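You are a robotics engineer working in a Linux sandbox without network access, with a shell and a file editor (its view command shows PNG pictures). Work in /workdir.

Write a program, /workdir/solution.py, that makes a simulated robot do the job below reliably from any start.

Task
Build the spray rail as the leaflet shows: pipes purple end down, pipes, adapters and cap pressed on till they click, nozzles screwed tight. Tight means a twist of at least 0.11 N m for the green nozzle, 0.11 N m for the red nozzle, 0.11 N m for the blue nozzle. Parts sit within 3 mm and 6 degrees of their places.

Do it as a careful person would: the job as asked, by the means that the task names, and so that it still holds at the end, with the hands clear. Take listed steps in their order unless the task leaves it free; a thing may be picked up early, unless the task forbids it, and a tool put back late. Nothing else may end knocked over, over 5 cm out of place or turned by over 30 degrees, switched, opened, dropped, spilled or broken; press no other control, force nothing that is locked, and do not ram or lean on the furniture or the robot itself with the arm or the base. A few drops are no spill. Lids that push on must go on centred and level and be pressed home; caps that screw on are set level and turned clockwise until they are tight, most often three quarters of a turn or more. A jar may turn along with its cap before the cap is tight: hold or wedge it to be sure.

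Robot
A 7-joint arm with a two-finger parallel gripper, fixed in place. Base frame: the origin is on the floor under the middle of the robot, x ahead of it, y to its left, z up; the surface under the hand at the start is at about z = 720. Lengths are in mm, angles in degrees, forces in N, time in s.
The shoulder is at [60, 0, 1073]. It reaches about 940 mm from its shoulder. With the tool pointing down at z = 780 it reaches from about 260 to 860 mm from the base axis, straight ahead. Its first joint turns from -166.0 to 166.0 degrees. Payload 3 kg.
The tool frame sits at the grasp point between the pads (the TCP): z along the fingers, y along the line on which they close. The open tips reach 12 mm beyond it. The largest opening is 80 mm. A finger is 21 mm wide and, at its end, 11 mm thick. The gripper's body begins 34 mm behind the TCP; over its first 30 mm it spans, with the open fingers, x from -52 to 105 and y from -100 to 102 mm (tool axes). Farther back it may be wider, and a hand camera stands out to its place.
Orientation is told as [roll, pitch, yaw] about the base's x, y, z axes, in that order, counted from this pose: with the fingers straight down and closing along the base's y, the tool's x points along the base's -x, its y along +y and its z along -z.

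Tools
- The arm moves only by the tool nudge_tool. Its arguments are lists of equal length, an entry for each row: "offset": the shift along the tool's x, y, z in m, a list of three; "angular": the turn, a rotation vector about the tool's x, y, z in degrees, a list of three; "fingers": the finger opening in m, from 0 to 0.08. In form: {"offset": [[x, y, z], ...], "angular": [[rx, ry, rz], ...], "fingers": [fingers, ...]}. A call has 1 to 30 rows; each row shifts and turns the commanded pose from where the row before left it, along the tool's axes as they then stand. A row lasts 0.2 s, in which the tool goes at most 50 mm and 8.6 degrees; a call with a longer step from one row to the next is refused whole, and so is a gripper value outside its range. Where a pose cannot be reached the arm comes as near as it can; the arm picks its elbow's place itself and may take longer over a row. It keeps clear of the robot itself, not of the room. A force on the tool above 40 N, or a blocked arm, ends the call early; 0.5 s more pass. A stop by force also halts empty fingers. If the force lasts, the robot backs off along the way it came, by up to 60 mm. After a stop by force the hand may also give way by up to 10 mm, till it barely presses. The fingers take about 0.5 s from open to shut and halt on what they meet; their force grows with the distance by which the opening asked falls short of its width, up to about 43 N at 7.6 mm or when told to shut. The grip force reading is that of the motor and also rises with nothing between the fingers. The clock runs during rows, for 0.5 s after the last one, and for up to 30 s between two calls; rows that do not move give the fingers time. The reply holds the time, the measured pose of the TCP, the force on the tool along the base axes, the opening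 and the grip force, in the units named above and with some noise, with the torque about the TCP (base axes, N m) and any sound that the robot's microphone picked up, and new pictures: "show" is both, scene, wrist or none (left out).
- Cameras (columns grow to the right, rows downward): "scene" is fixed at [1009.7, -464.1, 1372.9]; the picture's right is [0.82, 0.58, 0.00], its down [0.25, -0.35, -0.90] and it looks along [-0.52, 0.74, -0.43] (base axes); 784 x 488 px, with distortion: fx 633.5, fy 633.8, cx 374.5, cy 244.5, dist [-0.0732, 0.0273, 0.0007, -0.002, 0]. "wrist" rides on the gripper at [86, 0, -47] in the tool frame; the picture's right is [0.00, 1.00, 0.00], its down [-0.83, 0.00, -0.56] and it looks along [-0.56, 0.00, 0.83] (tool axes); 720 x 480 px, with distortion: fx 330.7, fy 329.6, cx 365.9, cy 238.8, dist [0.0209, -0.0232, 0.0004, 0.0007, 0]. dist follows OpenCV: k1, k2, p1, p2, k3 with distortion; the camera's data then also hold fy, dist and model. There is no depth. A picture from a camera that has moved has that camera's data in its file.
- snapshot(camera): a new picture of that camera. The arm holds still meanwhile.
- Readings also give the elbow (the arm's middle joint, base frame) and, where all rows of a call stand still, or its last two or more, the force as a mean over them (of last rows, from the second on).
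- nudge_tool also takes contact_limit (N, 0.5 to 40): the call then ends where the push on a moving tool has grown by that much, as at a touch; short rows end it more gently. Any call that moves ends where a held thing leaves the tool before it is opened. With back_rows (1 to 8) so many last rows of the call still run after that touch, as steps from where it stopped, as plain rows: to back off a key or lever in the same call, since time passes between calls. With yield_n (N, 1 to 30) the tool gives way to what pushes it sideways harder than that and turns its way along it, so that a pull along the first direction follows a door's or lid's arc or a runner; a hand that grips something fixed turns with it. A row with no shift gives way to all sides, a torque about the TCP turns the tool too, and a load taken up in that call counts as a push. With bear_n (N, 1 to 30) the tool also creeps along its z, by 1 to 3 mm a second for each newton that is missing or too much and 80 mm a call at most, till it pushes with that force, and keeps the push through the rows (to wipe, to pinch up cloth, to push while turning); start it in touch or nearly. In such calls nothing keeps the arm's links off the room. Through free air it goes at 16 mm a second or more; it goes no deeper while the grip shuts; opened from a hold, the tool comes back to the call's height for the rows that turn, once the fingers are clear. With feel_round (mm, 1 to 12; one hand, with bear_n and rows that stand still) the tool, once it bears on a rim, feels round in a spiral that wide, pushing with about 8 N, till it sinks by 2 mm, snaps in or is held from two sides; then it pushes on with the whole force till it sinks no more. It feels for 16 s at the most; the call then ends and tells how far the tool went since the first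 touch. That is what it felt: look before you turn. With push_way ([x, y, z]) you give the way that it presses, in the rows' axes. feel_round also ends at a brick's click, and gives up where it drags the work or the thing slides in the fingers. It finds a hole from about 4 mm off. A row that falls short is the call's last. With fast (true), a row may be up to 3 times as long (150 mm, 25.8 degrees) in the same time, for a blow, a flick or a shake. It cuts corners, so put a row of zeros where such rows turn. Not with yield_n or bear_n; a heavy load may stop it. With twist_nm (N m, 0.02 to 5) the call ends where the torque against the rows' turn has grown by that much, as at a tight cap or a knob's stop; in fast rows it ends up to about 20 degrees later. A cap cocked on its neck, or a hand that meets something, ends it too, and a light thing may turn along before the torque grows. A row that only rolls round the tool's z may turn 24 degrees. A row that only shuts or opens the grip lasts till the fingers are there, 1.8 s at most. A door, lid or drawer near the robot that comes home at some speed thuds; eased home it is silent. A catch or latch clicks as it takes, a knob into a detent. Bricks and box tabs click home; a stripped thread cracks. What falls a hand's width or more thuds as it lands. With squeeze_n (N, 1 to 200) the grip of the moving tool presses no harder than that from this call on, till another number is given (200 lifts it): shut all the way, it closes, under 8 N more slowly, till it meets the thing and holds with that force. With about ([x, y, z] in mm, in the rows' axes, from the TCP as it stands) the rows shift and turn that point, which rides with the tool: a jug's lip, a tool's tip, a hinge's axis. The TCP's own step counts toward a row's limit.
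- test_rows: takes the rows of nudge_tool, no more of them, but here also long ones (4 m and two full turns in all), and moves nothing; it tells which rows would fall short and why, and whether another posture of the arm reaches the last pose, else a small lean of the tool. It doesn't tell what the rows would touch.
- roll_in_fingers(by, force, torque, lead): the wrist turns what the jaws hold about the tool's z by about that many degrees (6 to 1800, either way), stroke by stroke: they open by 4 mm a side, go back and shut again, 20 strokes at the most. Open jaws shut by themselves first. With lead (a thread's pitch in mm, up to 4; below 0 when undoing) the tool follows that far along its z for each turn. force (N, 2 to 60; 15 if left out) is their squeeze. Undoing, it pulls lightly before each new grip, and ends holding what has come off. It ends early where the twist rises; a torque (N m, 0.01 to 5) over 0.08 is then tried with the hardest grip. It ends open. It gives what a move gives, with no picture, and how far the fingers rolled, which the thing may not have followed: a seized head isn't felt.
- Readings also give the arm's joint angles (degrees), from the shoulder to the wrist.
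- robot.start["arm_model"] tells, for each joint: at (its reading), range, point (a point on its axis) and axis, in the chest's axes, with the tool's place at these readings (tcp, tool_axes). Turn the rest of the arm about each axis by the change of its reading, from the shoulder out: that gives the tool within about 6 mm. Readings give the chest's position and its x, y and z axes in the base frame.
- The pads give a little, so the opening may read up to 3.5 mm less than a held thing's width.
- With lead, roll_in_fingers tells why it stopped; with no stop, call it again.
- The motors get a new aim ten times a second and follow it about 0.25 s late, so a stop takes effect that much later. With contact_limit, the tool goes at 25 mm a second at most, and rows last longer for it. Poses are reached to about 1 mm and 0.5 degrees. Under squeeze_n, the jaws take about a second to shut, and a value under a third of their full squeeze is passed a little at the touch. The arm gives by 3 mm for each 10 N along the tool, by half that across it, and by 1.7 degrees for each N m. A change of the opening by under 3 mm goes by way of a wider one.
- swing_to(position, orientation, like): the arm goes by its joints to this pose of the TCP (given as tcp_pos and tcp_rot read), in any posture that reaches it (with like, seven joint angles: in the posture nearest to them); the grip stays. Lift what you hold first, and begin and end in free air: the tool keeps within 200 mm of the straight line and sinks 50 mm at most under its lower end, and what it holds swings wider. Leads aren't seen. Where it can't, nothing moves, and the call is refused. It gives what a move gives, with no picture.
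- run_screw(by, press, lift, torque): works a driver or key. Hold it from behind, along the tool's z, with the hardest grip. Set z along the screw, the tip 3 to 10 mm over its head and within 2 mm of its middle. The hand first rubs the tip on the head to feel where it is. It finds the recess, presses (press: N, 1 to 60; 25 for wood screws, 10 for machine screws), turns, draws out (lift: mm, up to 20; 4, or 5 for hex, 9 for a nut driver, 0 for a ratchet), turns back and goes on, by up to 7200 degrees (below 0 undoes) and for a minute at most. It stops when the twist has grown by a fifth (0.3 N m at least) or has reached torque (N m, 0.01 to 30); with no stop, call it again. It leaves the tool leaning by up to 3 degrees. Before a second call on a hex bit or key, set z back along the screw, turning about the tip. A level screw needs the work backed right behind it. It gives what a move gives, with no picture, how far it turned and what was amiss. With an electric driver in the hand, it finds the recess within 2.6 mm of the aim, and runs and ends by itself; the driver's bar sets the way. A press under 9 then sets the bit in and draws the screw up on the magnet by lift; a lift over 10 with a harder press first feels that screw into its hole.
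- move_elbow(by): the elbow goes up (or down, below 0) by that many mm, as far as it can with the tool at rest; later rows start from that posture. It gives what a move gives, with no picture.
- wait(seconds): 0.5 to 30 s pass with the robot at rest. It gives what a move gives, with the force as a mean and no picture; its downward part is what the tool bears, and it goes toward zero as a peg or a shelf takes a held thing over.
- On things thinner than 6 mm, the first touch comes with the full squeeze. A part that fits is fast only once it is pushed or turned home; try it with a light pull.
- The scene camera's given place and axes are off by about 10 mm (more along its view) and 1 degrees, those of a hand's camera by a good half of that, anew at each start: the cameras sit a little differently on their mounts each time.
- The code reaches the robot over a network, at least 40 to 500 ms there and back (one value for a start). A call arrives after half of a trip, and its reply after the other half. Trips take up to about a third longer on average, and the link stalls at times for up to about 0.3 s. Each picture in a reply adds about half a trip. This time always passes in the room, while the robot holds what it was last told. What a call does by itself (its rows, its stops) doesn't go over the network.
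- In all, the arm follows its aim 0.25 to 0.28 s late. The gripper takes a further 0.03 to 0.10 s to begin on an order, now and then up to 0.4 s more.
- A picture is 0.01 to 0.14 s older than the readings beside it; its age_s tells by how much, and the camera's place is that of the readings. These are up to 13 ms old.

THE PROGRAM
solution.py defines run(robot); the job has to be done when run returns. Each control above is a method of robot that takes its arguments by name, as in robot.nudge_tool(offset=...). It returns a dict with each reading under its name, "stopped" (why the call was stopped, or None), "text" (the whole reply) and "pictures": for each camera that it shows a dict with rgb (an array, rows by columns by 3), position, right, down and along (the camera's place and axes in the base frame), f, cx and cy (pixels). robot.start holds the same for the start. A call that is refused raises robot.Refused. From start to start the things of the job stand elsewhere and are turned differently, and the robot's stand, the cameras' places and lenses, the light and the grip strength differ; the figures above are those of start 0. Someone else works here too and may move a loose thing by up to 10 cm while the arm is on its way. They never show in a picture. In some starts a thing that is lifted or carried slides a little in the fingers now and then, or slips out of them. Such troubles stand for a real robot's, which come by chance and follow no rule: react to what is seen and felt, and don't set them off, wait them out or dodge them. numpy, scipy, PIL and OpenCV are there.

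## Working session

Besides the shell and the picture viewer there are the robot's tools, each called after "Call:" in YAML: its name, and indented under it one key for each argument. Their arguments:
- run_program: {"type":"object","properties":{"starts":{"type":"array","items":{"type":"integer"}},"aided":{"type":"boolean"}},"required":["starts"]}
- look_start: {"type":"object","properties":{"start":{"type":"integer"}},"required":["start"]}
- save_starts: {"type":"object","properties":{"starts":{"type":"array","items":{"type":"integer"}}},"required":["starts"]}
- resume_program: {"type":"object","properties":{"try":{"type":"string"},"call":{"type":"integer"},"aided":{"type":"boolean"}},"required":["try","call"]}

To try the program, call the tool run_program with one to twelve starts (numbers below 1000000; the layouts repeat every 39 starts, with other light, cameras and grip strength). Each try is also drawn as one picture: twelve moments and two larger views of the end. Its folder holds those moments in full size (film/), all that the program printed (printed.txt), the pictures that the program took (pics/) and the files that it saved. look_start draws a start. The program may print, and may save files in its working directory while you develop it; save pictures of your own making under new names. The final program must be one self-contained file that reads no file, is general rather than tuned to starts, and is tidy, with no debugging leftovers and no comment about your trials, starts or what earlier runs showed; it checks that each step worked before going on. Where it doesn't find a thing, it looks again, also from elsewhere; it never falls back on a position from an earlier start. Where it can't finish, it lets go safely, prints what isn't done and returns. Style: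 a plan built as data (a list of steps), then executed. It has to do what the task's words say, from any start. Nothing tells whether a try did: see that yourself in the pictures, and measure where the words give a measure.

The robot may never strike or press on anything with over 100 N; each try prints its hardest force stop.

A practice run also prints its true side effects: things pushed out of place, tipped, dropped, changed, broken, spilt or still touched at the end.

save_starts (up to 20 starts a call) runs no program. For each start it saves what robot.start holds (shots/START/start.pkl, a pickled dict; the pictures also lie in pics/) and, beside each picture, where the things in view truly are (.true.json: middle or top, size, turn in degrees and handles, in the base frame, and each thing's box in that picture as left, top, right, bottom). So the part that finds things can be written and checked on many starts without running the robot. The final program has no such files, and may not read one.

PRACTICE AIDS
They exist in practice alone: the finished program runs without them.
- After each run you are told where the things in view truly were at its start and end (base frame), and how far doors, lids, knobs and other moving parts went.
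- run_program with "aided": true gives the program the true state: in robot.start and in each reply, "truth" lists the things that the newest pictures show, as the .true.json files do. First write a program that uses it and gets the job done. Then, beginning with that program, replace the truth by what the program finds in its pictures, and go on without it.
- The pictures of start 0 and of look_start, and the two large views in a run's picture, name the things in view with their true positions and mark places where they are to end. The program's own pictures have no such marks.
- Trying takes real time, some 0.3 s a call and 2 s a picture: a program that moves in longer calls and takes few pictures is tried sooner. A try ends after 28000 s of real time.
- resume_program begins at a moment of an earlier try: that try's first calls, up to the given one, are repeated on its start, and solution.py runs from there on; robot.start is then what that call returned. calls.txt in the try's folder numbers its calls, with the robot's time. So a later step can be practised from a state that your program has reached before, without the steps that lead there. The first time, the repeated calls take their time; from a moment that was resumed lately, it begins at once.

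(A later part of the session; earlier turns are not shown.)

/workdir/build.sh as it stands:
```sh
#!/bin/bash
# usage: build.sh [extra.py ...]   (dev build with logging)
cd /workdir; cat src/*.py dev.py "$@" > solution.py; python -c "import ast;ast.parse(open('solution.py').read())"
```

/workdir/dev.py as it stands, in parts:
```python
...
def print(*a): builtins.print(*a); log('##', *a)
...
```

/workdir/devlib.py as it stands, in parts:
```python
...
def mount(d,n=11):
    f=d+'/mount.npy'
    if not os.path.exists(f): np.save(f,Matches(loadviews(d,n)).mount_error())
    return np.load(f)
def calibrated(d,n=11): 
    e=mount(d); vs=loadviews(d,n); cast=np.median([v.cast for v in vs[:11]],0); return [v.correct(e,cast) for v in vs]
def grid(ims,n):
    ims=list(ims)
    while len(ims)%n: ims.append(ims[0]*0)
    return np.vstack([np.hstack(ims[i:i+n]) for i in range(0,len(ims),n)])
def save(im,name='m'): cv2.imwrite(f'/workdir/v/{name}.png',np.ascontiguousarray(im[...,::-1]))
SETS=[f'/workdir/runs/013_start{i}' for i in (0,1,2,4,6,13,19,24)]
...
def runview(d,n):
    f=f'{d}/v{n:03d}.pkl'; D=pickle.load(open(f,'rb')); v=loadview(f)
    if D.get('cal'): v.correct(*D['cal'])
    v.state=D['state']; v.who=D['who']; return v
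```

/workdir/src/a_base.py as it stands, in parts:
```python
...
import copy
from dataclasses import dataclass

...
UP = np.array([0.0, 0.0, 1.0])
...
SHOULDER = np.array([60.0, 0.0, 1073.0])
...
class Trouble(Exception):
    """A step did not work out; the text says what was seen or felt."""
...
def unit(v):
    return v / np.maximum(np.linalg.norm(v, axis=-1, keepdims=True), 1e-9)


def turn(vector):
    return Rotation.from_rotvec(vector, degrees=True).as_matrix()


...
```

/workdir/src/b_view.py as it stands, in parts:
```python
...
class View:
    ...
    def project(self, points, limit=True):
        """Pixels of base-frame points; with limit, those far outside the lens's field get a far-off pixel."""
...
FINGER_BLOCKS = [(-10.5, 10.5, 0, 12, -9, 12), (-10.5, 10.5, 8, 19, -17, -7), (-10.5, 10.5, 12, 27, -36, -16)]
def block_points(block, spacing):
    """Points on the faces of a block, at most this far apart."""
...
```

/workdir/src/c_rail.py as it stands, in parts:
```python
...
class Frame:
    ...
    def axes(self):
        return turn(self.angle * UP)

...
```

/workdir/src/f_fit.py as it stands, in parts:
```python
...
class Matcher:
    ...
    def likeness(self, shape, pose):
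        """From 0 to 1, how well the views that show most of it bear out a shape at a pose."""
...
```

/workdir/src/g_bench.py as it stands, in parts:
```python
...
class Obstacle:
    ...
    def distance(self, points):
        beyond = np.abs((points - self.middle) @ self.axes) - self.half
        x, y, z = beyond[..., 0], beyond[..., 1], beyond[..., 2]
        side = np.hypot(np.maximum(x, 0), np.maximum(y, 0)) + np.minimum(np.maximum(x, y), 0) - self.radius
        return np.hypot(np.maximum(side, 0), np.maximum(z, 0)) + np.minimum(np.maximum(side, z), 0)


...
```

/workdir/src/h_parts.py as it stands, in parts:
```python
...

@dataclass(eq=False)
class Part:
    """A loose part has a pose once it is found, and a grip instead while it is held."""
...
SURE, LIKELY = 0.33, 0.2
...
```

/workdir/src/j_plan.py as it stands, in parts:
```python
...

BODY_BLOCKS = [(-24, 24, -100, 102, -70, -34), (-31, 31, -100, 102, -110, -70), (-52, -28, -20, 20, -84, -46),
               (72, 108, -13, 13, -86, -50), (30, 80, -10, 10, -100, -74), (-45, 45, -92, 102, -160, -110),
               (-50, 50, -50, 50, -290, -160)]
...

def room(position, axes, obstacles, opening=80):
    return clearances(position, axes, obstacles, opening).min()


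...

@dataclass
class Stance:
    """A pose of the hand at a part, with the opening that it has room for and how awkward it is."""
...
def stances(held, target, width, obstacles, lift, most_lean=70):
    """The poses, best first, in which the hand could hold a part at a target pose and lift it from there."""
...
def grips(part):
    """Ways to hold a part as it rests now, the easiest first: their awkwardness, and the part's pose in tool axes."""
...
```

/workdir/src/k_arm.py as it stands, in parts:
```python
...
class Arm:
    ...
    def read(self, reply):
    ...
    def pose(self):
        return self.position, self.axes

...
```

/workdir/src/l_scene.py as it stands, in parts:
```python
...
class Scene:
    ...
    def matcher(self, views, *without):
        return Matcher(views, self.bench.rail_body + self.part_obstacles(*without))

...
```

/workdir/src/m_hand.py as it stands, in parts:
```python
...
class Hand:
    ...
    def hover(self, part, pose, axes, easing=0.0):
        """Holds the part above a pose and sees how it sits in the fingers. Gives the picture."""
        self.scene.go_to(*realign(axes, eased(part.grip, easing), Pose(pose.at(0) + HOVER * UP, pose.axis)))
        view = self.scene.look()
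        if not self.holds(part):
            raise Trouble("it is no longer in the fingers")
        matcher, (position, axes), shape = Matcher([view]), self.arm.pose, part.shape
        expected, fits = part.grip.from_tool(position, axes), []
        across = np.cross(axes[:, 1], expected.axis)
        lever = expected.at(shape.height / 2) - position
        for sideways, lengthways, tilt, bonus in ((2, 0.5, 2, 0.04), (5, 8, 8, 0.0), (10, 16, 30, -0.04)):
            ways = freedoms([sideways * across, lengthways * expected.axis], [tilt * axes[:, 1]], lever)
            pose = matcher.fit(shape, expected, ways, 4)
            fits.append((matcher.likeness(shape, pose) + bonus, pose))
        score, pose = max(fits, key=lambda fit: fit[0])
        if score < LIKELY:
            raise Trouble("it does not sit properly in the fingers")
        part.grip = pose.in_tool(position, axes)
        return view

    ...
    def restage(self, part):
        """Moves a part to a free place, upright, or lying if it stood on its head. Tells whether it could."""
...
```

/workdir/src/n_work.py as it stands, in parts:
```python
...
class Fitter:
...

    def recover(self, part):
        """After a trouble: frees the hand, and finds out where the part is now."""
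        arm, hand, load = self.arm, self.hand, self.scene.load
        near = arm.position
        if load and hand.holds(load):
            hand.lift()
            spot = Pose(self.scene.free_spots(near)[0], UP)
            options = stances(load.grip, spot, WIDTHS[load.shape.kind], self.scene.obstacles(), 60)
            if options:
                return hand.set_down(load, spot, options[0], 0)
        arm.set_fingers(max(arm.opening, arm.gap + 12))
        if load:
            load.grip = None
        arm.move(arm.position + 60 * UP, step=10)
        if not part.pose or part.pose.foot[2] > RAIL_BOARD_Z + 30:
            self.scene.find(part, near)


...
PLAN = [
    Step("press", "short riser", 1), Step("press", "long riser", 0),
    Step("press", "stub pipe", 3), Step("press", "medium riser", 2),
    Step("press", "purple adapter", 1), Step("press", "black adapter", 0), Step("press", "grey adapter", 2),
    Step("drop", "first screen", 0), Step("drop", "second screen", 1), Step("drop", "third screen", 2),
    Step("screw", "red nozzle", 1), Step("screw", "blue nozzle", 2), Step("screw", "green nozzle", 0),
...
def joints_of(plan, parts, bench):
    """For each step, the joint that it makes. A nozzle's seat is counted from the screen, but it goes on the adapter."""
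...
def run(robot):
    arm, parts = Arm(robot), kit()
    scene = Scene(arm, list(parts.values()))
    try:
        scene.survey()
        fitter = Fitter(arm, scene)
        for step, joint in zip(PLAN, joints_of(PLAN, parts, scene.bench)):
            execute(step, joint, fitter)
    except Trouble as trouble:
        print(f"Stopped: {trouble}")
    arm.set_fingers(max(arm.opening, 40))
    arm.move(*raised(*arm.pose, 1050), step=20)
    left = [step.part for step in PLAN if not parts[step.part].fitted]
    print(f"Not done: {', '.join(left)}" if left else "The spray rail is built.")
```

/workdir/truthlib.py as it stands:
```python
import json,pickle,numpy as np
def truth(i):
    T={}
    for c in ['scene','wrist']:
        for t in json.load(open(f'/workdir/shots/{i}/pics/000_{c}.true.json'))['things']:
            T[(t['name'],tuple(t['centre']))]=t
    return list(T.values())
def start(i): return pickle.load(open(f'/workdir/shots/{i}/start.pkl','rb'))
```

View /workdir/v/m.png

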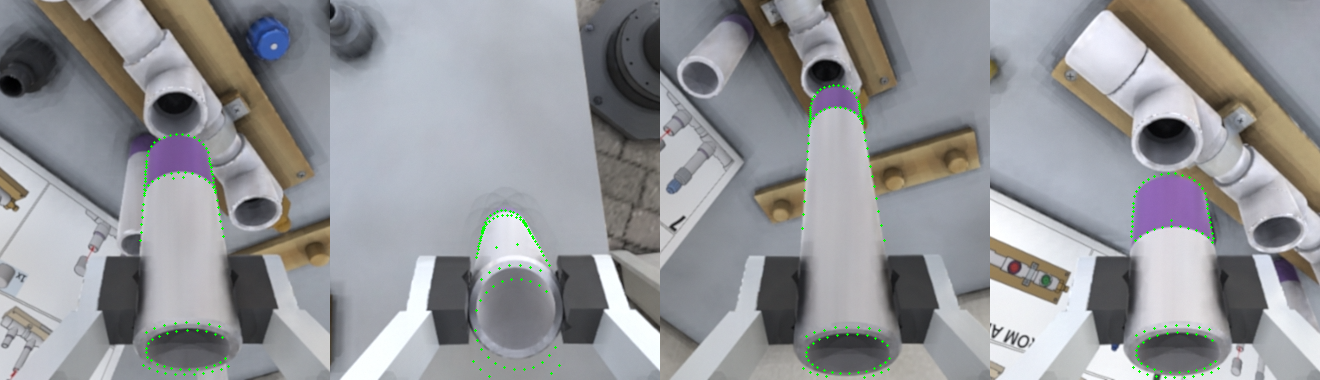

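```bash
cd /workdir; python - <<'E'
p='src/j_plan.py'; s=open(p).read()
a=s.index('BODY_BLOCKS'); b=s.index('def room(')
s=s[:a]+'''BODY_BLOCKS = [(-27, 27, -100, 102, -60, -34), (-32, 32, -100, 102, -110, -60), (-55, -28, -16, 16, -86, -45),
               (74, 109, -13, 13, -86, -49), (30, 80, -10, 10, -100, -70)]
# Balls (x, y, z, radius): the bulges of the gripper's housing, its plug, the flange's side arm and the wrist.
BODY_BALLS = np.array([(0, 56, -78.5, 55), (0, -54, -84, 53.5), (0, -80, -112, 16), (40, 40, -132, 32), (58, 58, -132, 28)]
                      + [(0, 0, z, 56) for z in range(-115, -290, -25)])
BODY = np.vstack([block_points(block, 9 - block[5] / 8) for block in BODY_BLOCKS] + [BODY_BALLS[:, :3]])
FINGER = np.vstack([block_points(block, 7) for block in FINGER_BLOCKS])
MARGINS = np.r_[np.full(2 * len(FINGER), 1.5), np.full(len(BODY) - len(BODY_BALLS), 3.5), BODY_BALLS[:, 3] + 3.5, [65] * 3]
WIDTHS = {"pipe": 26.7, "adapter": 33.4, "cap": 33.4, "nozzle": 25.0, "screen": 16.0}


def hand_points(position, axes, opening):
    """Points on the fingers and the body, and three for the forearm's end, which lies towards the shoulder."""
    finger, along = FINGER + [0, opening / 2, 0], axes[:, 2]
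    inward = 88 * unit(np.cross(along, np.cross(SHOULDER - position, along)))
    forearm = [position - 210 * along + turn(angle * along) @ inward for angle in (-40, 0, 40)]
    return np.vstack([position + np.vstack([finger, finger * [1, -1, 1], BODY]) @ axes.T, forearm])


def clearances(position, axes, obstacles, opening):
    """For each obstacle near it, how much more room the hand has than it needs."""
    points = hand_points(position, axes, opening)
    near = [thing for thing in obstacles if thing.distance(position - 100 * axes[:, 2]) < 230]
    return np.array([(thing.distance(points) - MARGINS).min() for thing in near] + [100])


'''+s[b:]
open(p,'w').write(s)

p='src/m_hand.py'; s=open(p).read()
s=s.replace('''        for sideways, lengthways, tilt, bonus in ((2, 0.5, 2, 0.04), (5, 8, 8, 0.0), (10, 16, 30, -0.04)):''','''        for sideways, lengthways, tilt, trust in ((2, 0.5, 2, 1.15), (5, 8, 8, 1.0), (10, 16, 30, 0.87)):''')
s=s.replace("fits.append((matcher.likeness(shape, pose) + bonus, pose))","fits.append((trust * matcher.likeness(shape, pose), pose))")
s=s.replace('''        if score < LIKELY:
            raise Trouble("it does not sit''','''        if score < 0.1:
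            raise Trouble("it does not sit''')
open(p,'w').write(s)

p='src/n_work.py'; s=open(p).read()
s=s.replace('''    def recover(self, part):''','''    def is_shut_in_later(self, joint, joints):
        """Whether the parts that go on the rail before it would leave the hand too little room at a part."""
        part, earlier = joint.part, joints[:joints.index(joint)]
        built = [thing for other in earlier for thing in replace(other.part, pose=other.seat).obstacles()]
        if min([thing.distance(part.pose.foot + 70 * UP) for thing in built], default=999) > 200:
            return False
        width, obstacles = WIDTHS[part.shape.kind], self.scene.bench.obstacles + built
        easy = [grip for cost, grip in grips(part) if cost < (12 if part.pose.tilt < 45 else 40)]
        return not any(stance.cost < 15 for grip in easy for stance in stances(grip, part.pose, width, obstacles, 0))

    def recover(self, part):''')
s=s.replace('@dataclass\nclass Joint','@dataclass(eq=False)\nclass Joint')
s=s.replace('''        for step, joint in zip(PLAN, joints_of(PLAN, parts, scene.bench)):
''','''        joints = joints_of(PLAN, parts, scene.bench)
        for joint in joints:
            if joint.part.pose and fitter.is_shut_in_later(joint, joints):
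                fitter.hand.restage(joint.part)
        for step, joint in zip(PLAN, joints):
''')
open(p,'w').write(s)
p='src/a_base.py'; s=open(p).read()
s=s.replace('from dataclasses import dataclass','from dataclasses import dataclass, replace')
open(p,'w').write(s)
E
./build.sh
```

```text
(no output)
```

Call:
run_program:
  starts: [0]
  aided: true

```text
start 0: the program ran to its end; ended at 1170 s after 609 calls; force stops 0; side effects: none; picture: runs/018_start0/film.png
truly, at the start (base frame, mm): yellow screen middle [656.0, 458.0, 733.0], turned -30.0 degrees; yellow screen middle [364.0, 451.0, 733.0], turned 51.0 degrees; yellow screen middle [741.0, 476.0, 733.0], turned -130.0 degrees; long riser middle [339.0, 847.0, 792.0], turned -50.0 degrees; short riser middle [97.0, 757.0, 757.0], turned 99.0 degrees; medium riser middle [426.0, 673.0, 770.0], turned -76.0 degrees; stub pipe middle [328.0, 366.0, 746.0], turned -171.0 degrees; black adapter middle [515.0, 609.0, 741.0], turned -25.0 degrees; purple adapter middle [415.0, 420.0, 741.0], turned 105.0 degrees; grey adapter middle [307.0, 537.0, 741.0], turned 112.0 degrees; green nozzle middle [656.0, 259.0, 731.0], turned 88.0 degrees; red nozzle middle [444.0, 292.0, 731.0], turned 46.0 degrees; blue nozzle middle [358.0, 566.0, 731.0], turned 107.0 degrees; flush cap middle [479.0, 389.0, 733.0], turned -48.0 degrees; screen board middle [594.0, 318.0, 729.0], turned -45.0 degrees
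truly, at the end (base frame, mm): yellow screen middle [416.0, 594.0, 866.0], turned 45.0 degrees; yellow screen middle [353.0, 657.0, 916.0], turned 60.0 degrees; yellow screen middle [741.0, 476.0, 733.0], turned -130.0 degrees; long riser middle [353.0, 658.0, 841.0], turned -159.0 degrees; short riser middle [417.0, 594.0, 816.0], turned 69.0 degrees; medium riser middle [481.0, 530.0, 828.0], turned -96.0 degrees; stub pipe middle [544.0, 467.0, 804.0], turned 172.0 degrees; black adapter middle [354.0, 657.0, 906.0], turned 44.0 degrees; purple adapter middle [417.0, 594.0, 856.0], turned 116.0 degrees; grey adapter middle [481.0, 530.0, 881.0], turned 132.0 degrees; green nozzle middle [656.0, 259.0, 731.0], turned 88.0 degrees; red nozzle middle [444.0, 292.0, 731.0], turned 46.0 degrees; blue nozzle middle [253.0, 440.0, 731.0], turned 177.0 degrees; flush cap middle [479.0, 389.0, 733.0], turned -48.0 degrees; screen board middle [594.0, 318.0, 729.0], turned -45.0 degrees; spray rail leaflet middle [615.0, 742.0, 853.0], turned -40.0 degrees
medium riser: the arm was stopped on its way (stopped in row 1: the held thing left the tool; the commanded pose is now the measured one)
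second screen: it stands 3.2 mm too high
Stopped: the second screen could not be fitted
Not done: second screen, third screen, red nozzle, blue nozzle, green nozzle, flush cap
```

```bash
cd /workdir; L=runs/018_start0/log.txt; grep -v "^c" $L | grep -v "snap\|CHECK True\|^       " | cut -c1-200 | head -120
```

```text
   SEARCH cpu 24 missing []
   BENCH [448.9, 562.1, 793.0] -45.0 [[-556.0, 596.0], [-292.0, 428.0]] [[353.5, 657.6], [417.1, 594.0], [480.7, 530.3], [544.4, 466.6]] [-4.07 -1.04 -2.75  0.22 -0.17  0.45]
   PLAN medium riser cpu 0.3 cost 2.5 grip [0.0, 0.0, 89.0] slant 0 easing 0 pick h110 lean 0 open 43 place h130 lean 0 open 43
   GRIP medium riser [-0.2, 0.0, 89.2] [0.5, 0.0, -100.0] TRUE [426.0, 673.0, 770.0] tilt 0 err [0.3, -0.5, 0.0]
   HELD medium riser [-0.1, -0.0, 89.2] [0.7, 0.0, -100.0] pip 0.18 pip 0.21 pip 0.15 TRUE [156.0, 545.0, 811.0] tilt 0 err [-0.2, -0.4, 0.2]
   PLAN black adapter cpu 2.9 cost 20.6 grip [0.0, 0.0, 20.0] slant 0 easing 0 pick h40 lean 0 open 49 place h60 lean 0 open 49
   GRIP black adapter [0.3, 0.0, 19.8] [0.0, 0.0, -100.0] TRUE [515.0, 609.0, 741.0] tilt 0 err [-0.7, 0.0, -0.2]
   HELD black adapter [-1.0, -0.0, 20.3] [-2.4, 0.0, -100.0] ada 0.24 ada 0.25 ada 0.25 TRUE [606.0, 122.0, 781.0] tilt 0 err [0.3, 0.1, -1.2]
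   PLAN blue nozzle cpu 7.6 cost 65.5 grip [6.0, -0.0, 16.4] slant 20 easing 0 pick h40 lean 20 open 41 place h110 lean 20 open 41
   GRIP blue nozzle [6.4, 0.0, 17.1] [-34.7, -0.0, -93.8] TRUE [358.0, 566.0, 731.0] tilt 0 err [-0.4, -0.1, 0.8]
   HELD blue nozzle [4.0, -0.0, 20.0] [-45.2, -0.0, -89.2] noz 0.28 noz 0.37 noz 0.10 TRUE [253.0, 446.0, 773.0] tilt 0 err [-1.0, 4.5, -1.9]
   PLAN short riser cpu 0.4 cost 5.4 grip [0.0, 0.0, 64.0] slant 0 easing 0 pick h130 lean 0 open 43 place h100 lean 0 open 43
   GRIP short riser [0.3, 0.0, 64.3] [-0.7, -0.0, -100.0] TRUE [97.0, 757.0, 757.0] tilt 0 err [0.2, -0.2, 0.5]
   HELD short riser [0.2, -0.0, 64.3] [-1.8, -0.0, -100.0] pip 0.21 pip 0.21 pip 0.21 TRUE [417.0, 595.0, 873.0] tilt 0 err [-0.4, 0.3, -0.5]
   MATE [416.8, 594.3, 778.0] moved [-0.3, 0.3] soc 0.33
   ABOVE short riser -0.5 pip 0.55 TRUE [417.0, 594.0, 816.0] tilt 0 err [-0.2, 0.3, -0.5]
   PLAN long riser cpu 0.3 None
   PLAN long riser cpu 0.8 cost 63.3 grip [-73.3, 0.0, 87.3] slant 40 easing 0 pick h250 lean 40 open 43 place h170 lean 40 open 43
   GRIP long riser [-73.2, 0.0, 87.2] [64.1, -0.0, -76.7] TRUE [339.0, 847.0, 792.0] tilt 0 err [-0.6, -0.1, 0.5]
   HELD long riser [-72.1, -0.0, 87.1] [64.3, 0.0, -76.6] pip 0.25 pip 0.25 pip 0.26 TRUE [56.0, 643.0, 822.0] tilt 0 err [0.2, 0.5, 1.4]
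   PLAN long riser cpu 0.4 cost 0.1 grip [0.0, 0.0, 114.0] slant 0 easing 0 pick h140 lean 0 open 43 place h110 lean 0 open 43
   GRIP long riser [0.4, 0.0, 114.7] [0.2, 0.0, -100.0] TRUE [55.0, 642.0, 782.0] tilt 0 err [0.3, 0.0, 0.5]
   HELD long riser [-0.2, 0.0, 114.6] [1.8, 0.0, -100.0] pip 0.19 pip 0.19 pip 0.19 TRUE [353.0, 659.0, 898.0] tilt 0 err [-0.3, -0.5, -0.1]
   MATE [353.1, 657.5, 778.0] moved [-0.4, -0.2] soc 0.36
   ABOVE long riser -0.2 pip 0.57 TRUE [353.0, 658.0, 841.0] tilt 0 err [0.1, -0.5, -0.5]
   PLAN stub pipe cpu 0.4 cost 4.6 grip [0.0, 0.0, 41.0] slant 0 easing 0 pick h100 lean 0 open 43 place h90 lean 0 open 43
   GRIP stub pipe [-1.0, -0.0, 41.6] [0.2, -0.0, -100.0] TRUE [328.0, 366.0, 746.0] tilt 0 err [-0.8, -0.4, -0.0]
   HELD stub pipe [-1.1, -0.0, 41.8] [-2.0, -0.0, -100.0] pip 0.24 pip 0.24 pip 0.22 TRUE [546.0, 465.0, 862.0] tilt 0 err [0.2, 0.3, -0.4]
   MATE [544.1, 467.0, 778.0] moved [-0.3, 0.4] soc 0.36
   ABOVE stub pipe -0.6 pip 0.56 TRUE [544.0, 467.0, 804.0] tilt 0 err [0.1, 0.0, 0.0]
   PLAN medium riser cpu 0.5 cost 0.1 grip [0.0, 0.0, 89.0] slant 0 easing 0 pick h130 lean 0 open 43 place h100 lean 0 open 43
   GRIP medium riser [0.5, 0.0, 89.4] [-0.3, -0.0, -100.0] TRUE [154.0, 542.0, 770.0] tilt 0 err [0.5, 0.1, 0.0]
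## medium riser: the arm was stopped on its way (stopped in row 1: the held thing left the tool; the commanded pose is now the measured one)
   SEARCH cpu 13 missing []
   PLAN medium riser cpu 0.3 None
   PLAN medium riser cpu 3.8 cost 82.7 grip [72.1, -0.0, 53.2] slant 60 easing 0 pick h110 lean 30 open 43 place h110 lean 60 open 43
   GRIP medium riser [72.4, 0.0, 53.1] [-86.8, 0.0, -49.7] TRUE [129.0, 607.0, 733.0] tilt 90 err [0.4, -0.3, 0.3]
   HELD medium riser [70.4, -0.0, 57.6] [-84.7, 0.0, -53.2] pip 0.23 pip 0.29 pip 0.08 TRUE [197.0, 502.0, 809.0] tilt 0 err [-0.9, 2.1, 0.2]
   PLAN medium riser cpu 0.4 cost 0.0 grip [0.0, 0.0, 89.0] slant 0 easing 0 pick h120 lean 0 open 43 place h100 lean 0 open 43
   GRIP medium riser [0.1, 0.0, 88.1] [-0.2, -0.0, -100.0] TRUE [198.0, 498.0, 770.0] tilt 0 err [0.4, 0.6, 0.0]
   HELD medium riser [0.7, -0.0, 86.7] [1.6, 0.0, -100.0] pip 0.17 pip 0.23 pip 0.17 TRUE [481.0, 531.0, 887.0] tilt 0 err [0.2, -1.0, 1.4]
   MATE [480.5, 530.2, 778.0] moved [-0.3, -0.2] soc 0.36
   ABOVE medium riser 0.2 pip 0.61 TRUE [481.0, 530.0, 828.0] tilt 0 err [-0.5, 0.2, 0.0]
   PLAN purple adapter cpu 3.4 cost 10.3 grip [0.0, 0.0, 20.0] slant 0 easing 0 pick h100 lean 0 open 49 place h110 lean 0 open 49
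   GRIP purple adapter [1.0, -0.0, 20.2] [-0.2, 0.0, -100.0] TRUE [415.0, 420.0, 741.0] tilt 0 err [-1.4, -1.6, -0.1]
   HELD purple adapter [-0.6, -0.0, 20.7] [-3.9, 0.0, -99.9] ada 0.30 ada 0.31 ada 0.24 TRUE [416.0, 595.0, 914.0] tilt 1 err [-0.5, 0.9, -1.4]
   MATE [417.0, 593.7, 834.3] moved [0.2, -0.6] pip 0.62
   ABOVE purple adapter 0.3 ada 0.47 TRUE [417.0, 594.0, 856.0] tilt 0 err [-0.0, -0.3, -0.9]
   PLAN black adapter cpu 1.5 cost 9.8 grip [0.0, 0.0, 20.0] slant 0 easing 0 pick h60 lean 0 open 49 place h110 lean 0 open 49
   GRIP black adapter [-0.9, -0.0, 19.6] [-0.3, 0.0, -100.0] TRUE [605.0, 119.0, 741.0] tilt 0 err [-0.6, -0.3, -0.1]
   HELD black adapter [-2.0, -0.0, 20.4] [-3.9, -0.0, -99.9] ada 0.31 ada 0.31 ada 0.31 TRUE [354.0, 658.0, 966.0] tilt 0 err [-0.3, 0.7, -0.8]
   MATE [353.4, 657.5, 884.3] moved [0.3, 0.0] pip 0.62
   ABOVE black adapter 0.0 ada 0.49 TRUE [354.0, 657.0, 906.0] tilt 1 err [-0.6, 0.5, -0.9]
   PLAN grey adapter cpu 2.1 cost 10.0 grip [0.0, 0.0, 20.0] slant 0 easing 0 pick h80 lean 0 open 49 place h100 lean 0 open 49
   GRIP grey adapter [-0.6, 0.0, 19.9] [0.3, 0.0, -100.0] TRUE [307.0, 537.0, 741.0] tilt 0 err [-0.3, -1.2, -0.2]
   HELD grey adapter [-2.0, -0.0, 20.7] [-2.8, -0.0, -100.0] ada 0.20 ada 0.23 ada 0.23 TRUE [477.0, 531.0, 940.0] tilt 0 err [0.3, 0.6, -1.0]
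   MATE [480.3, 530.0, 859.3] moved [-0.2, -0.2] pip 0.63
   ABOVE grey adapter 0.0 ada 0.46 TRUE [481.0, 530.0, 881.0] tilt 1 err [-0.7, -0.0, -0.9]
   PLAN first screen cpu 0.4 cost 7.8 grip [0.0, 0.0, 29.0] slant 0 easing 0 pick h100 lean 0 open 32 place h110 lean 0 open 32
   GRIP first screen [-0.4, 0.0, 28.6] [0.0, 0.0, -100.0] TRUE [364.0, 451.0, 733.0] tilt 0 err [0.0, -0.6, -0.0]
   HELD first screen [-2.3, -0.0, 29.3] [3.0, 0.0, -100.0] scr 0.45 scr 0.42 scr 0.41 TRUE [351.0, 661.0, 982.0] tilt 0 err [-0.9, 1.4, -0.5]
   MATE [353.0, 657.0, 901.6] moved [-0.4, -0.4] ada 0.41
   ABOVE first screen 1.0 scr 0.65 TRUE [353.0, 657.0, 916.0] tilt 1 err [-0.0, 0.0, -1.4]
   PLAN second screen cpu 1.6 cost 9.7 grip [0.0, 0.0, 29.0] slant 0 easing 0 pick h30 lean 0 open 32 place h100 lean 0 open 32
   GRIP second screen [0.9, -0.0, 29.2] [-0.3, -0.0, -100.0] TRUE [656.0, 458.0, 733.0] tilt 0 err [-0.2, 0.5, -0.0]
   HELD second screen [-1.4, 0.0, 30.0] [2.2, 0.0, -100.0] scr 0.43 scr 0.41 scr 0.44 TRUE [419.0, 594.0, 930.0] tilt 0 err [-0.4, 1.3, -0.5]
   MATE [417.2, 593.7, 851.6] moved [0.2, 0.0] ada 0.44
   ABOVE second screen 3.2 scr 0.37 TRUE [416.0, 594.0, 866.0] tilt 1 err [1.2, -0.3, -1.4]
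## second screen: it stands 3.2 mm too high
   SEARCH cpu 11 missing ['second screen']
   SEARCH cpu 24 missing ['second screen']
   SEARCH cpu 16 missing ['second screen']
   SEARCH cpu 9 missing ['second screen']
   SEARCH cpu 16 missing ['second screen']
   SEARCH cpu 25 missing ['second screen']
## Stopped: the second screen could not be fitted
## Not done: second screen, third screen, red nozzle, blue nozzle, green nozzle, flush cap
```

```bash
cd /workdir; rm -f v/m.png; python - <<'E'
from devlib import *
ims=[]
def warp(v,side):
    y,z=np.meshgrid(np.arange(30,70,.125),np.arange(20,-20,-.125))
    P=np.stack([0*y+10.5,side*(y-40+v.gap/2),z],-1); px=v.project(v.tool[0]+P@v.tool[1].T)
    im=cv2.remap(v.rgb,px.astype(np.float32),None,cv2.INTER_CUBIC)
    for k in range(0,320,40): im[k,::4]=(255,0,0); im[::4,k]=(255,0,0)
    return im
for d in SETS:
    v=calibrated(d)[3]; print(d[-8:],mount(d),v.gap); ims.append(warp(v,1))
ims+= [warp(runview('runs/018_start0',n),s) for n in (12,14) for s in (1,-1)]
save(grid(ims,4))
E
```

```text
3_start0 [-4.36 -0.63 -2.68  0.24 -0.14  0.42] 80.1
3_start1 [-0.37 -0.81  3.72 -0.31  0.15 -0.2 ] 79.9
3_start2 [-1.78 -4.14  2.66  0.03 -0.44  0.3 ] 79.9
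3_start4 [ 1.94 -0.59  4.99  0.61  0.27  0.01] 79.9
3_start6 [-1.21 -0.17  0.4   0.35  0.28 -0.21] 80.1
_start13 [-0.66  1.67 -1.26  0.42  0.15 -0.21] 79.9
_start19 [ 2.11 -1.59 -0.81 -0.06 -0.48  0.17] 79.9
_start24 [ 8.92  1.28  5.1  -0.22  0.17 -0.06] 80.2
```

View /workdir/v/m.png

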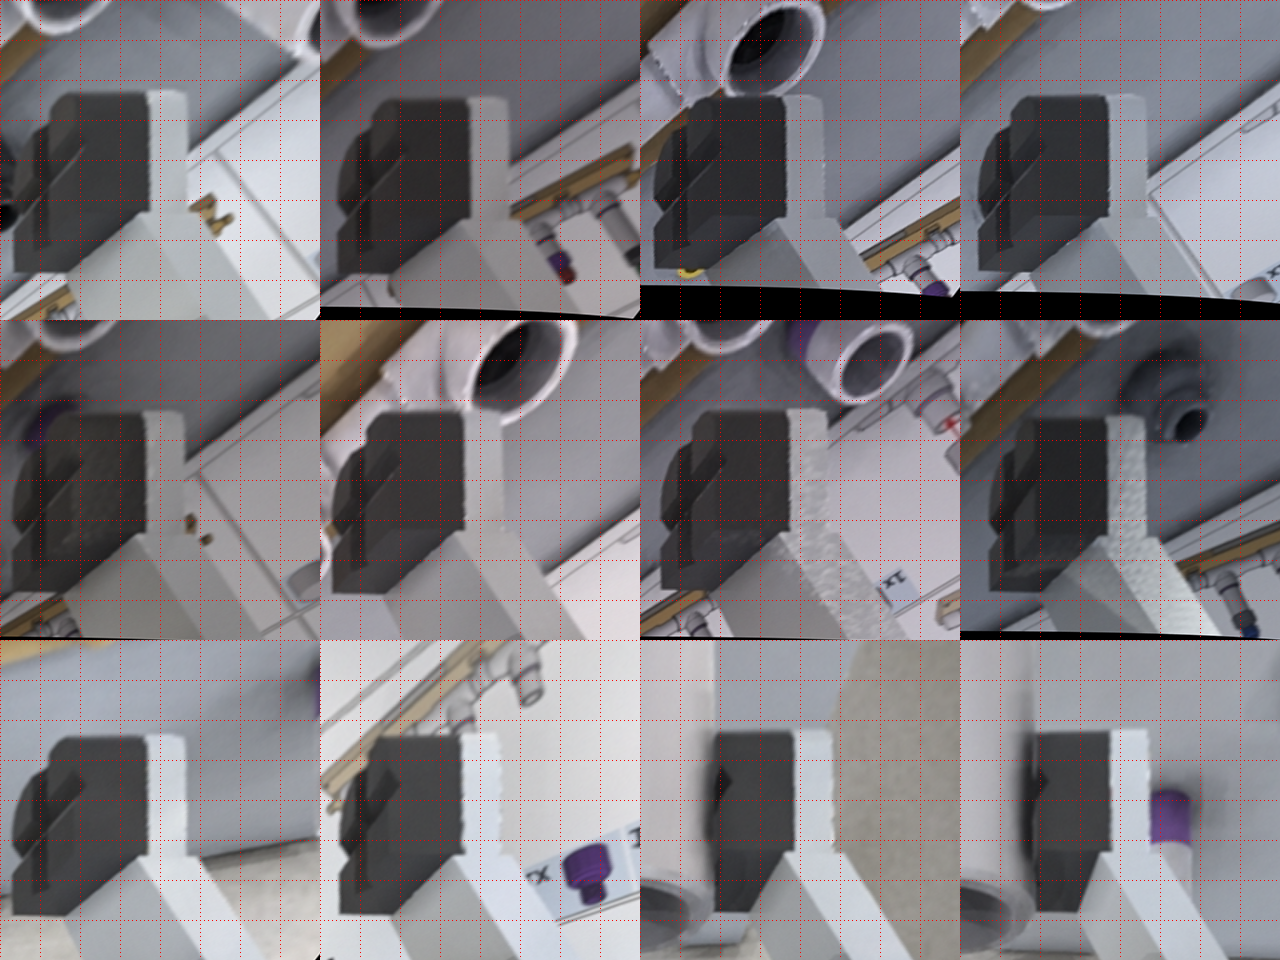

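```bash
cd /workdir; L=runs/018_start0/log.txt; ls runs/018_start0/v*.pkl | wc -l; stat -c '%Y %n' runs/018_start0/v0{01,11,12,20,40,60,70}.pkl; awk '/PLAN purple/,/PLAN black/' $L | cut -c1-210 | tail -22;  awk '/PLAN second/,/## second/' $L | cut -c1-210 | tail -18; grep -B6 -A3 "## medium" $L | cut -c1-200; grep -h "heard" $L | sed 's/.*heard/heard/' | cut -c1-40 | sort | uniq -c
```

```text
118
1797857884 runs/018_start0/v001.pkl
1797857927 runs/018_start0/v011.pkl
1797857974 runs/018_start0/v012.pkl
1797858080 runs/018_start0/v020.pkl
1797858284 runs/018_start0/v040.pkl
1797858507 runs/018_start0/v060.pkl
1797858571 runs/018_start0/v070.pkl
c328 t594.7 set_fingers<shut_on<take [413.4, 419.3, 740.2] [0.1, -0.1, 100.0] F [-0.6, -0.6, 0.1] Mz 0.01 gap 32.4 
   GRIP purple adapter [1.0, -0.0, 20.2] [-0.2, 0.0, -100.0] TRUE [415.0, 420.0, 741.0] tilt 0 err [-1.4, -1.6, -0.1]
c329 t596.6 lift<fetch<offer [413.5, 418.3, 765.9] [0.1, -0.1, 100.0] F [0.1, 0.5, -0.4] Mz -0.01 gap 32.4 
c330 t598.3 move_freely<go_over<go_to [412.4, 417.7, 847.2] [0.1, -0.1, 100.0] F [-0.4, 0.1, 0.2] Mz 0.01 gap 32.4 
c331 t600.3 move_freely<go_over<go_to [416.0, 594.8, 912.9] [-0.4, -0.1, 110.0] F [-1.0, 0.1, 0.0] Mz 0.02 gap 32.4 
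c332 t601.6 picture<look<hover [416.0, 594.6, 912.4] [-0.4, -0.1, 110.2] F [0.0, -0.3, -0.1] Mz 0.0 gap 32.4 
   snap 55
   HELD purple adapter [-0.6, -0.0, 20.7] [-3.9, 0.0, -99.9] ada 0.30 ada 0.31 ada 0.24 TRUE [416.0, 595.0, 914.0] tilt 1 err [-0.5, 0.9, -1.4]
   MATE [417.0, 593.7, 834.3] moved [0.2, -0.6] pip 0.62
c334 t603.6 move_freely<settle<offer [419.7, 593.2, 886.1] [0.2, -2.2, 109.6] F [0.7, -1.2, 0.9] Mz -0.03 gap 32.4 
c335 t604.6 move_freely<settle<offer [416.9, 591.5, 885.0] [0.2, -2.2, 110.2] F [0.3, 0.0, -0.4] Mz -0.01 gap 32.4 
c336 t605.5 move_freely<settle<offer [417.0, 591.6, 876.3] [-0.2, -2.3, 110.2] F [0.2, -0.4, 1.0] Mz 0.01 gap 32.4 
c337 t606.5 move_freely<settle<offer [417.8, 592.2, 876.9] [0.0, -2.3, 109.8] F [0.2, -0.5, 0.3] Mz -0.02 gap 32.4 
c338 t608.8 offer<press<execute [417.7, 593.4, 871.0] [0.0, -2.3, 109.8] F [-0.1, -0.8, 0.3] Mz 0.02 gap 32.4 ["stopped in row 7: the force on the tool changed by as much as was asked; the commanded pose now li
c339 t611.6 bear<press<execute [417.2, 593.7, 854.4] [0.0, -2.3, 109.8] F [-6.8, -7.9, 20.9] Mz -0.02 gap 32.4 ['heard: snap']
c340 t614.0 bear<ease_off<press [417.2, 593.7, 854.4] [0.1, -2.3, 109.9] F [-3.4, -0.5, 0.1] Mz -0.04 gap 32.2 
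c341 t615.3 set_fingers<let_go<press [418.7, 593.6, 854.6] [0.1, -2.3, 109.8] F [0.3, 0.0, -0.1] Mz 0.0 gap 48.8 
c342 t617.3 move_freely<let_go<press [418.1, 593.0, 909.1] [0.1, -2.3, 109.8] F [0.3, -0.5, -0.3] Mz 0.01 gap 48.8 
c343 t618.6 picture<look<seen_above_seat [418.1, 593.0, 908.9] [0.1, -2.3, 109.8] F [0.0, -0.2, 0.6] Mz 0.01 gap 48.8 
   snap 56
   ABOVE purple adapter 0.3 ada 0.47 TRUE [417.0, 594.0, 856.0] tilt 0 err [-0.0, -0.3, -0.9]
   PLAN black adapter cpu 1.5 cost 9.8 grip [0.0, 0.0, 20.0] slant 0 easing 0 pick h60 lean 0 open 49 place h110 lean 0 open 49
c454 t783.3 picture<look<hover [418.8, 594.1, 946.5] [0.1, -0.4, 100.1] F [0.0, 0.0, -0.5] Mz -0.03 gap 14.6 
   snap 71
   HELD second screen [-1.4, 0.0, 30.0] [2.2, 0.0, -100.0] scr 0.43 scr 0.41 scr 0.44 TRUE [419.0, 594.0, 930.0] tilt 0 err [-0.4, 1.3, -0.5]
   MATE [417.2, 593.7, 851.6] moved [0.2, 0.0] ada 0.44
c456 t785.2 move_freely<settle<offer [417.9, 594.6, 916.7] [-0.2, 1.4, 100.1] F [-0.3, -0.7, 0.2] Mz -0.03 gap 14.6 
c457 t786.2 move_freely<settle<offer [417.8, 593.0, 918.4] [-0.2, 1.4, 100.1] F [0.6, 0.3, 0.4] Mz -0.02 gap 14.6 
c458 t787.2 move_freely<settle<offer [417.4, 593.4, 909.8] [0.5, 1.2, 99.6] F [-0.3, 0.1, 1.1] Mz -0.05 gap 14.6 
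c459 t788.2 move_freely<settle<offer [416.9, 593.5, 909.7] [-0.1, 1.4, 100.1] F [-1.6, 0.1, -0.2] Mz -0.01 gap 14.6 
c460 t789.1 move_freely<settle<offer [417.5, 593.4, 908.7] [-0.2, 1.4, 100.1] F [0.2, 0.8, 0.1] Mz 0.0 gap 14.6 
c461 t790.6 offer<drop<execute [417.6, 593.1, 905.5] [-0.2, 1.4, 100.1] F [0.0, 0.5, -0.6] Mz 0.02 gap 14.6 ["stopped in row 4: the force on the tool changed by as much as was asked; the commanded pose now lies
c462 t809.0 bear<offer<drop [415.6, 594.3, 889.2] [-0.2, 1.3, 99.0] F [-0.1, -5.2, 8.5] Mz -0.02 gap 14.5 ['the tool went since the first touch: [-1.5, 1.0, 0.1]']
c463 t811.4 bear<ease_off<offer [415.5, 594.2, 889.3] [-0.1, 1.4, 99.0] F [3.5, -1.5, 0.0] Mz -0.02 gap 14.5 
c464 t812.8 set_fingers<let_go<drop [413.5, 595.3, 889.3] [-0.1, 1.4, 99.0] F [-1.0, -0.6, 0.8] Mz -0.02 gap 31.4 
c465 t814.8 move_freely<let_go<drop [415.1, 594.6, 943.9] [0.0, 1.4, 99.0] F [0.9, -0.6, -0.9] Mz 0.0 gap 31.4 
c466 t816.1 picture<look<seen_above_seat [415.0, 594.7, 944.3] [-0.1, 1.4, 99.0] F [0.0, 0.4, -0.4] Mz -0.02 gap 31.4 
   snap 72
   ABOVE second screen 3.2 scr 0.37 TRUE [416.0, 594.0, 866.0] tilt 1 err [1.2, -0.3, -1.4]
## second screen: it stands 3.2 mm too high
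c242 t438.6 move_freely<settle<take [154.5, 542.2, 809.6] [-0.1, -0.2, 130.0] F [1.0, 0.1, 0.1] Mz 0.0 gap 42.2 
c243 t440.0 set_fingers<shut_on<take [154.3, 542.1, 809.4] [-0.2, -0.2, 130.0] F [0.3, 0.4, -0.2] Mz 0.04 gap 25.5 
   GRIP medium riser [0.5, 0.0, 89.4] [-0.3, -0.0, -100.0] TRUE [154.0, 542.0, 770.0] tilt 0 err [0.5, 0.1, 0.0]
c244 t442.0 lift<fetch<offer [154.4, 541.7, 834.3] [-0.1, -0.2, 130.0] F [-0.2, -0.1, -1.2] Mz 0.0 gap 25.5 
c245 t443.9 move_freely<go_over<go_to [151.5, 544.7, 951.2] [-0.1, -0.2, 130.0] F [0.8, -0.4, -0.4] Mz -0.01 gap 0.0 
c246 t444.9 move_freely<go_over<go_to [151.5, 544.8, 951.1] [-0.1, -0.2, 130.0] F [-0.2, 0.0, -0.1] Mz 0.05 gap 0.0 ['stopped in row 1: the held thing left the tool; the commanded pose is now the meas
## medium riser: the arm was stopped on its way (stopped in row 1: the held thing left the tool; the commanded pose is now the measured one)
c247 t446.1 set_fingers<recover<execute [151.3, 544.9, 951.2] [-0.1, -0.2, 130.0] F [0.5, 0.7, 0.2] Mz -0.02 gap 12.2 
c248 t448.3 recover<execute<run [152.3, 544.9, 1012.2] [-0.1, -0.2, 130.0] F [-0.6, -0.5, 0.5] Mz 0.02 gap 12.2 
c249 t453.1 move_freely<go_over<go_to [102.4, 545.6, 972.9] [-0.3, 22.2, 2.1] F [-0.1, 0.5, 0.3] Mz 0.03 gap 80.2 
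      7 heard: snap']
```

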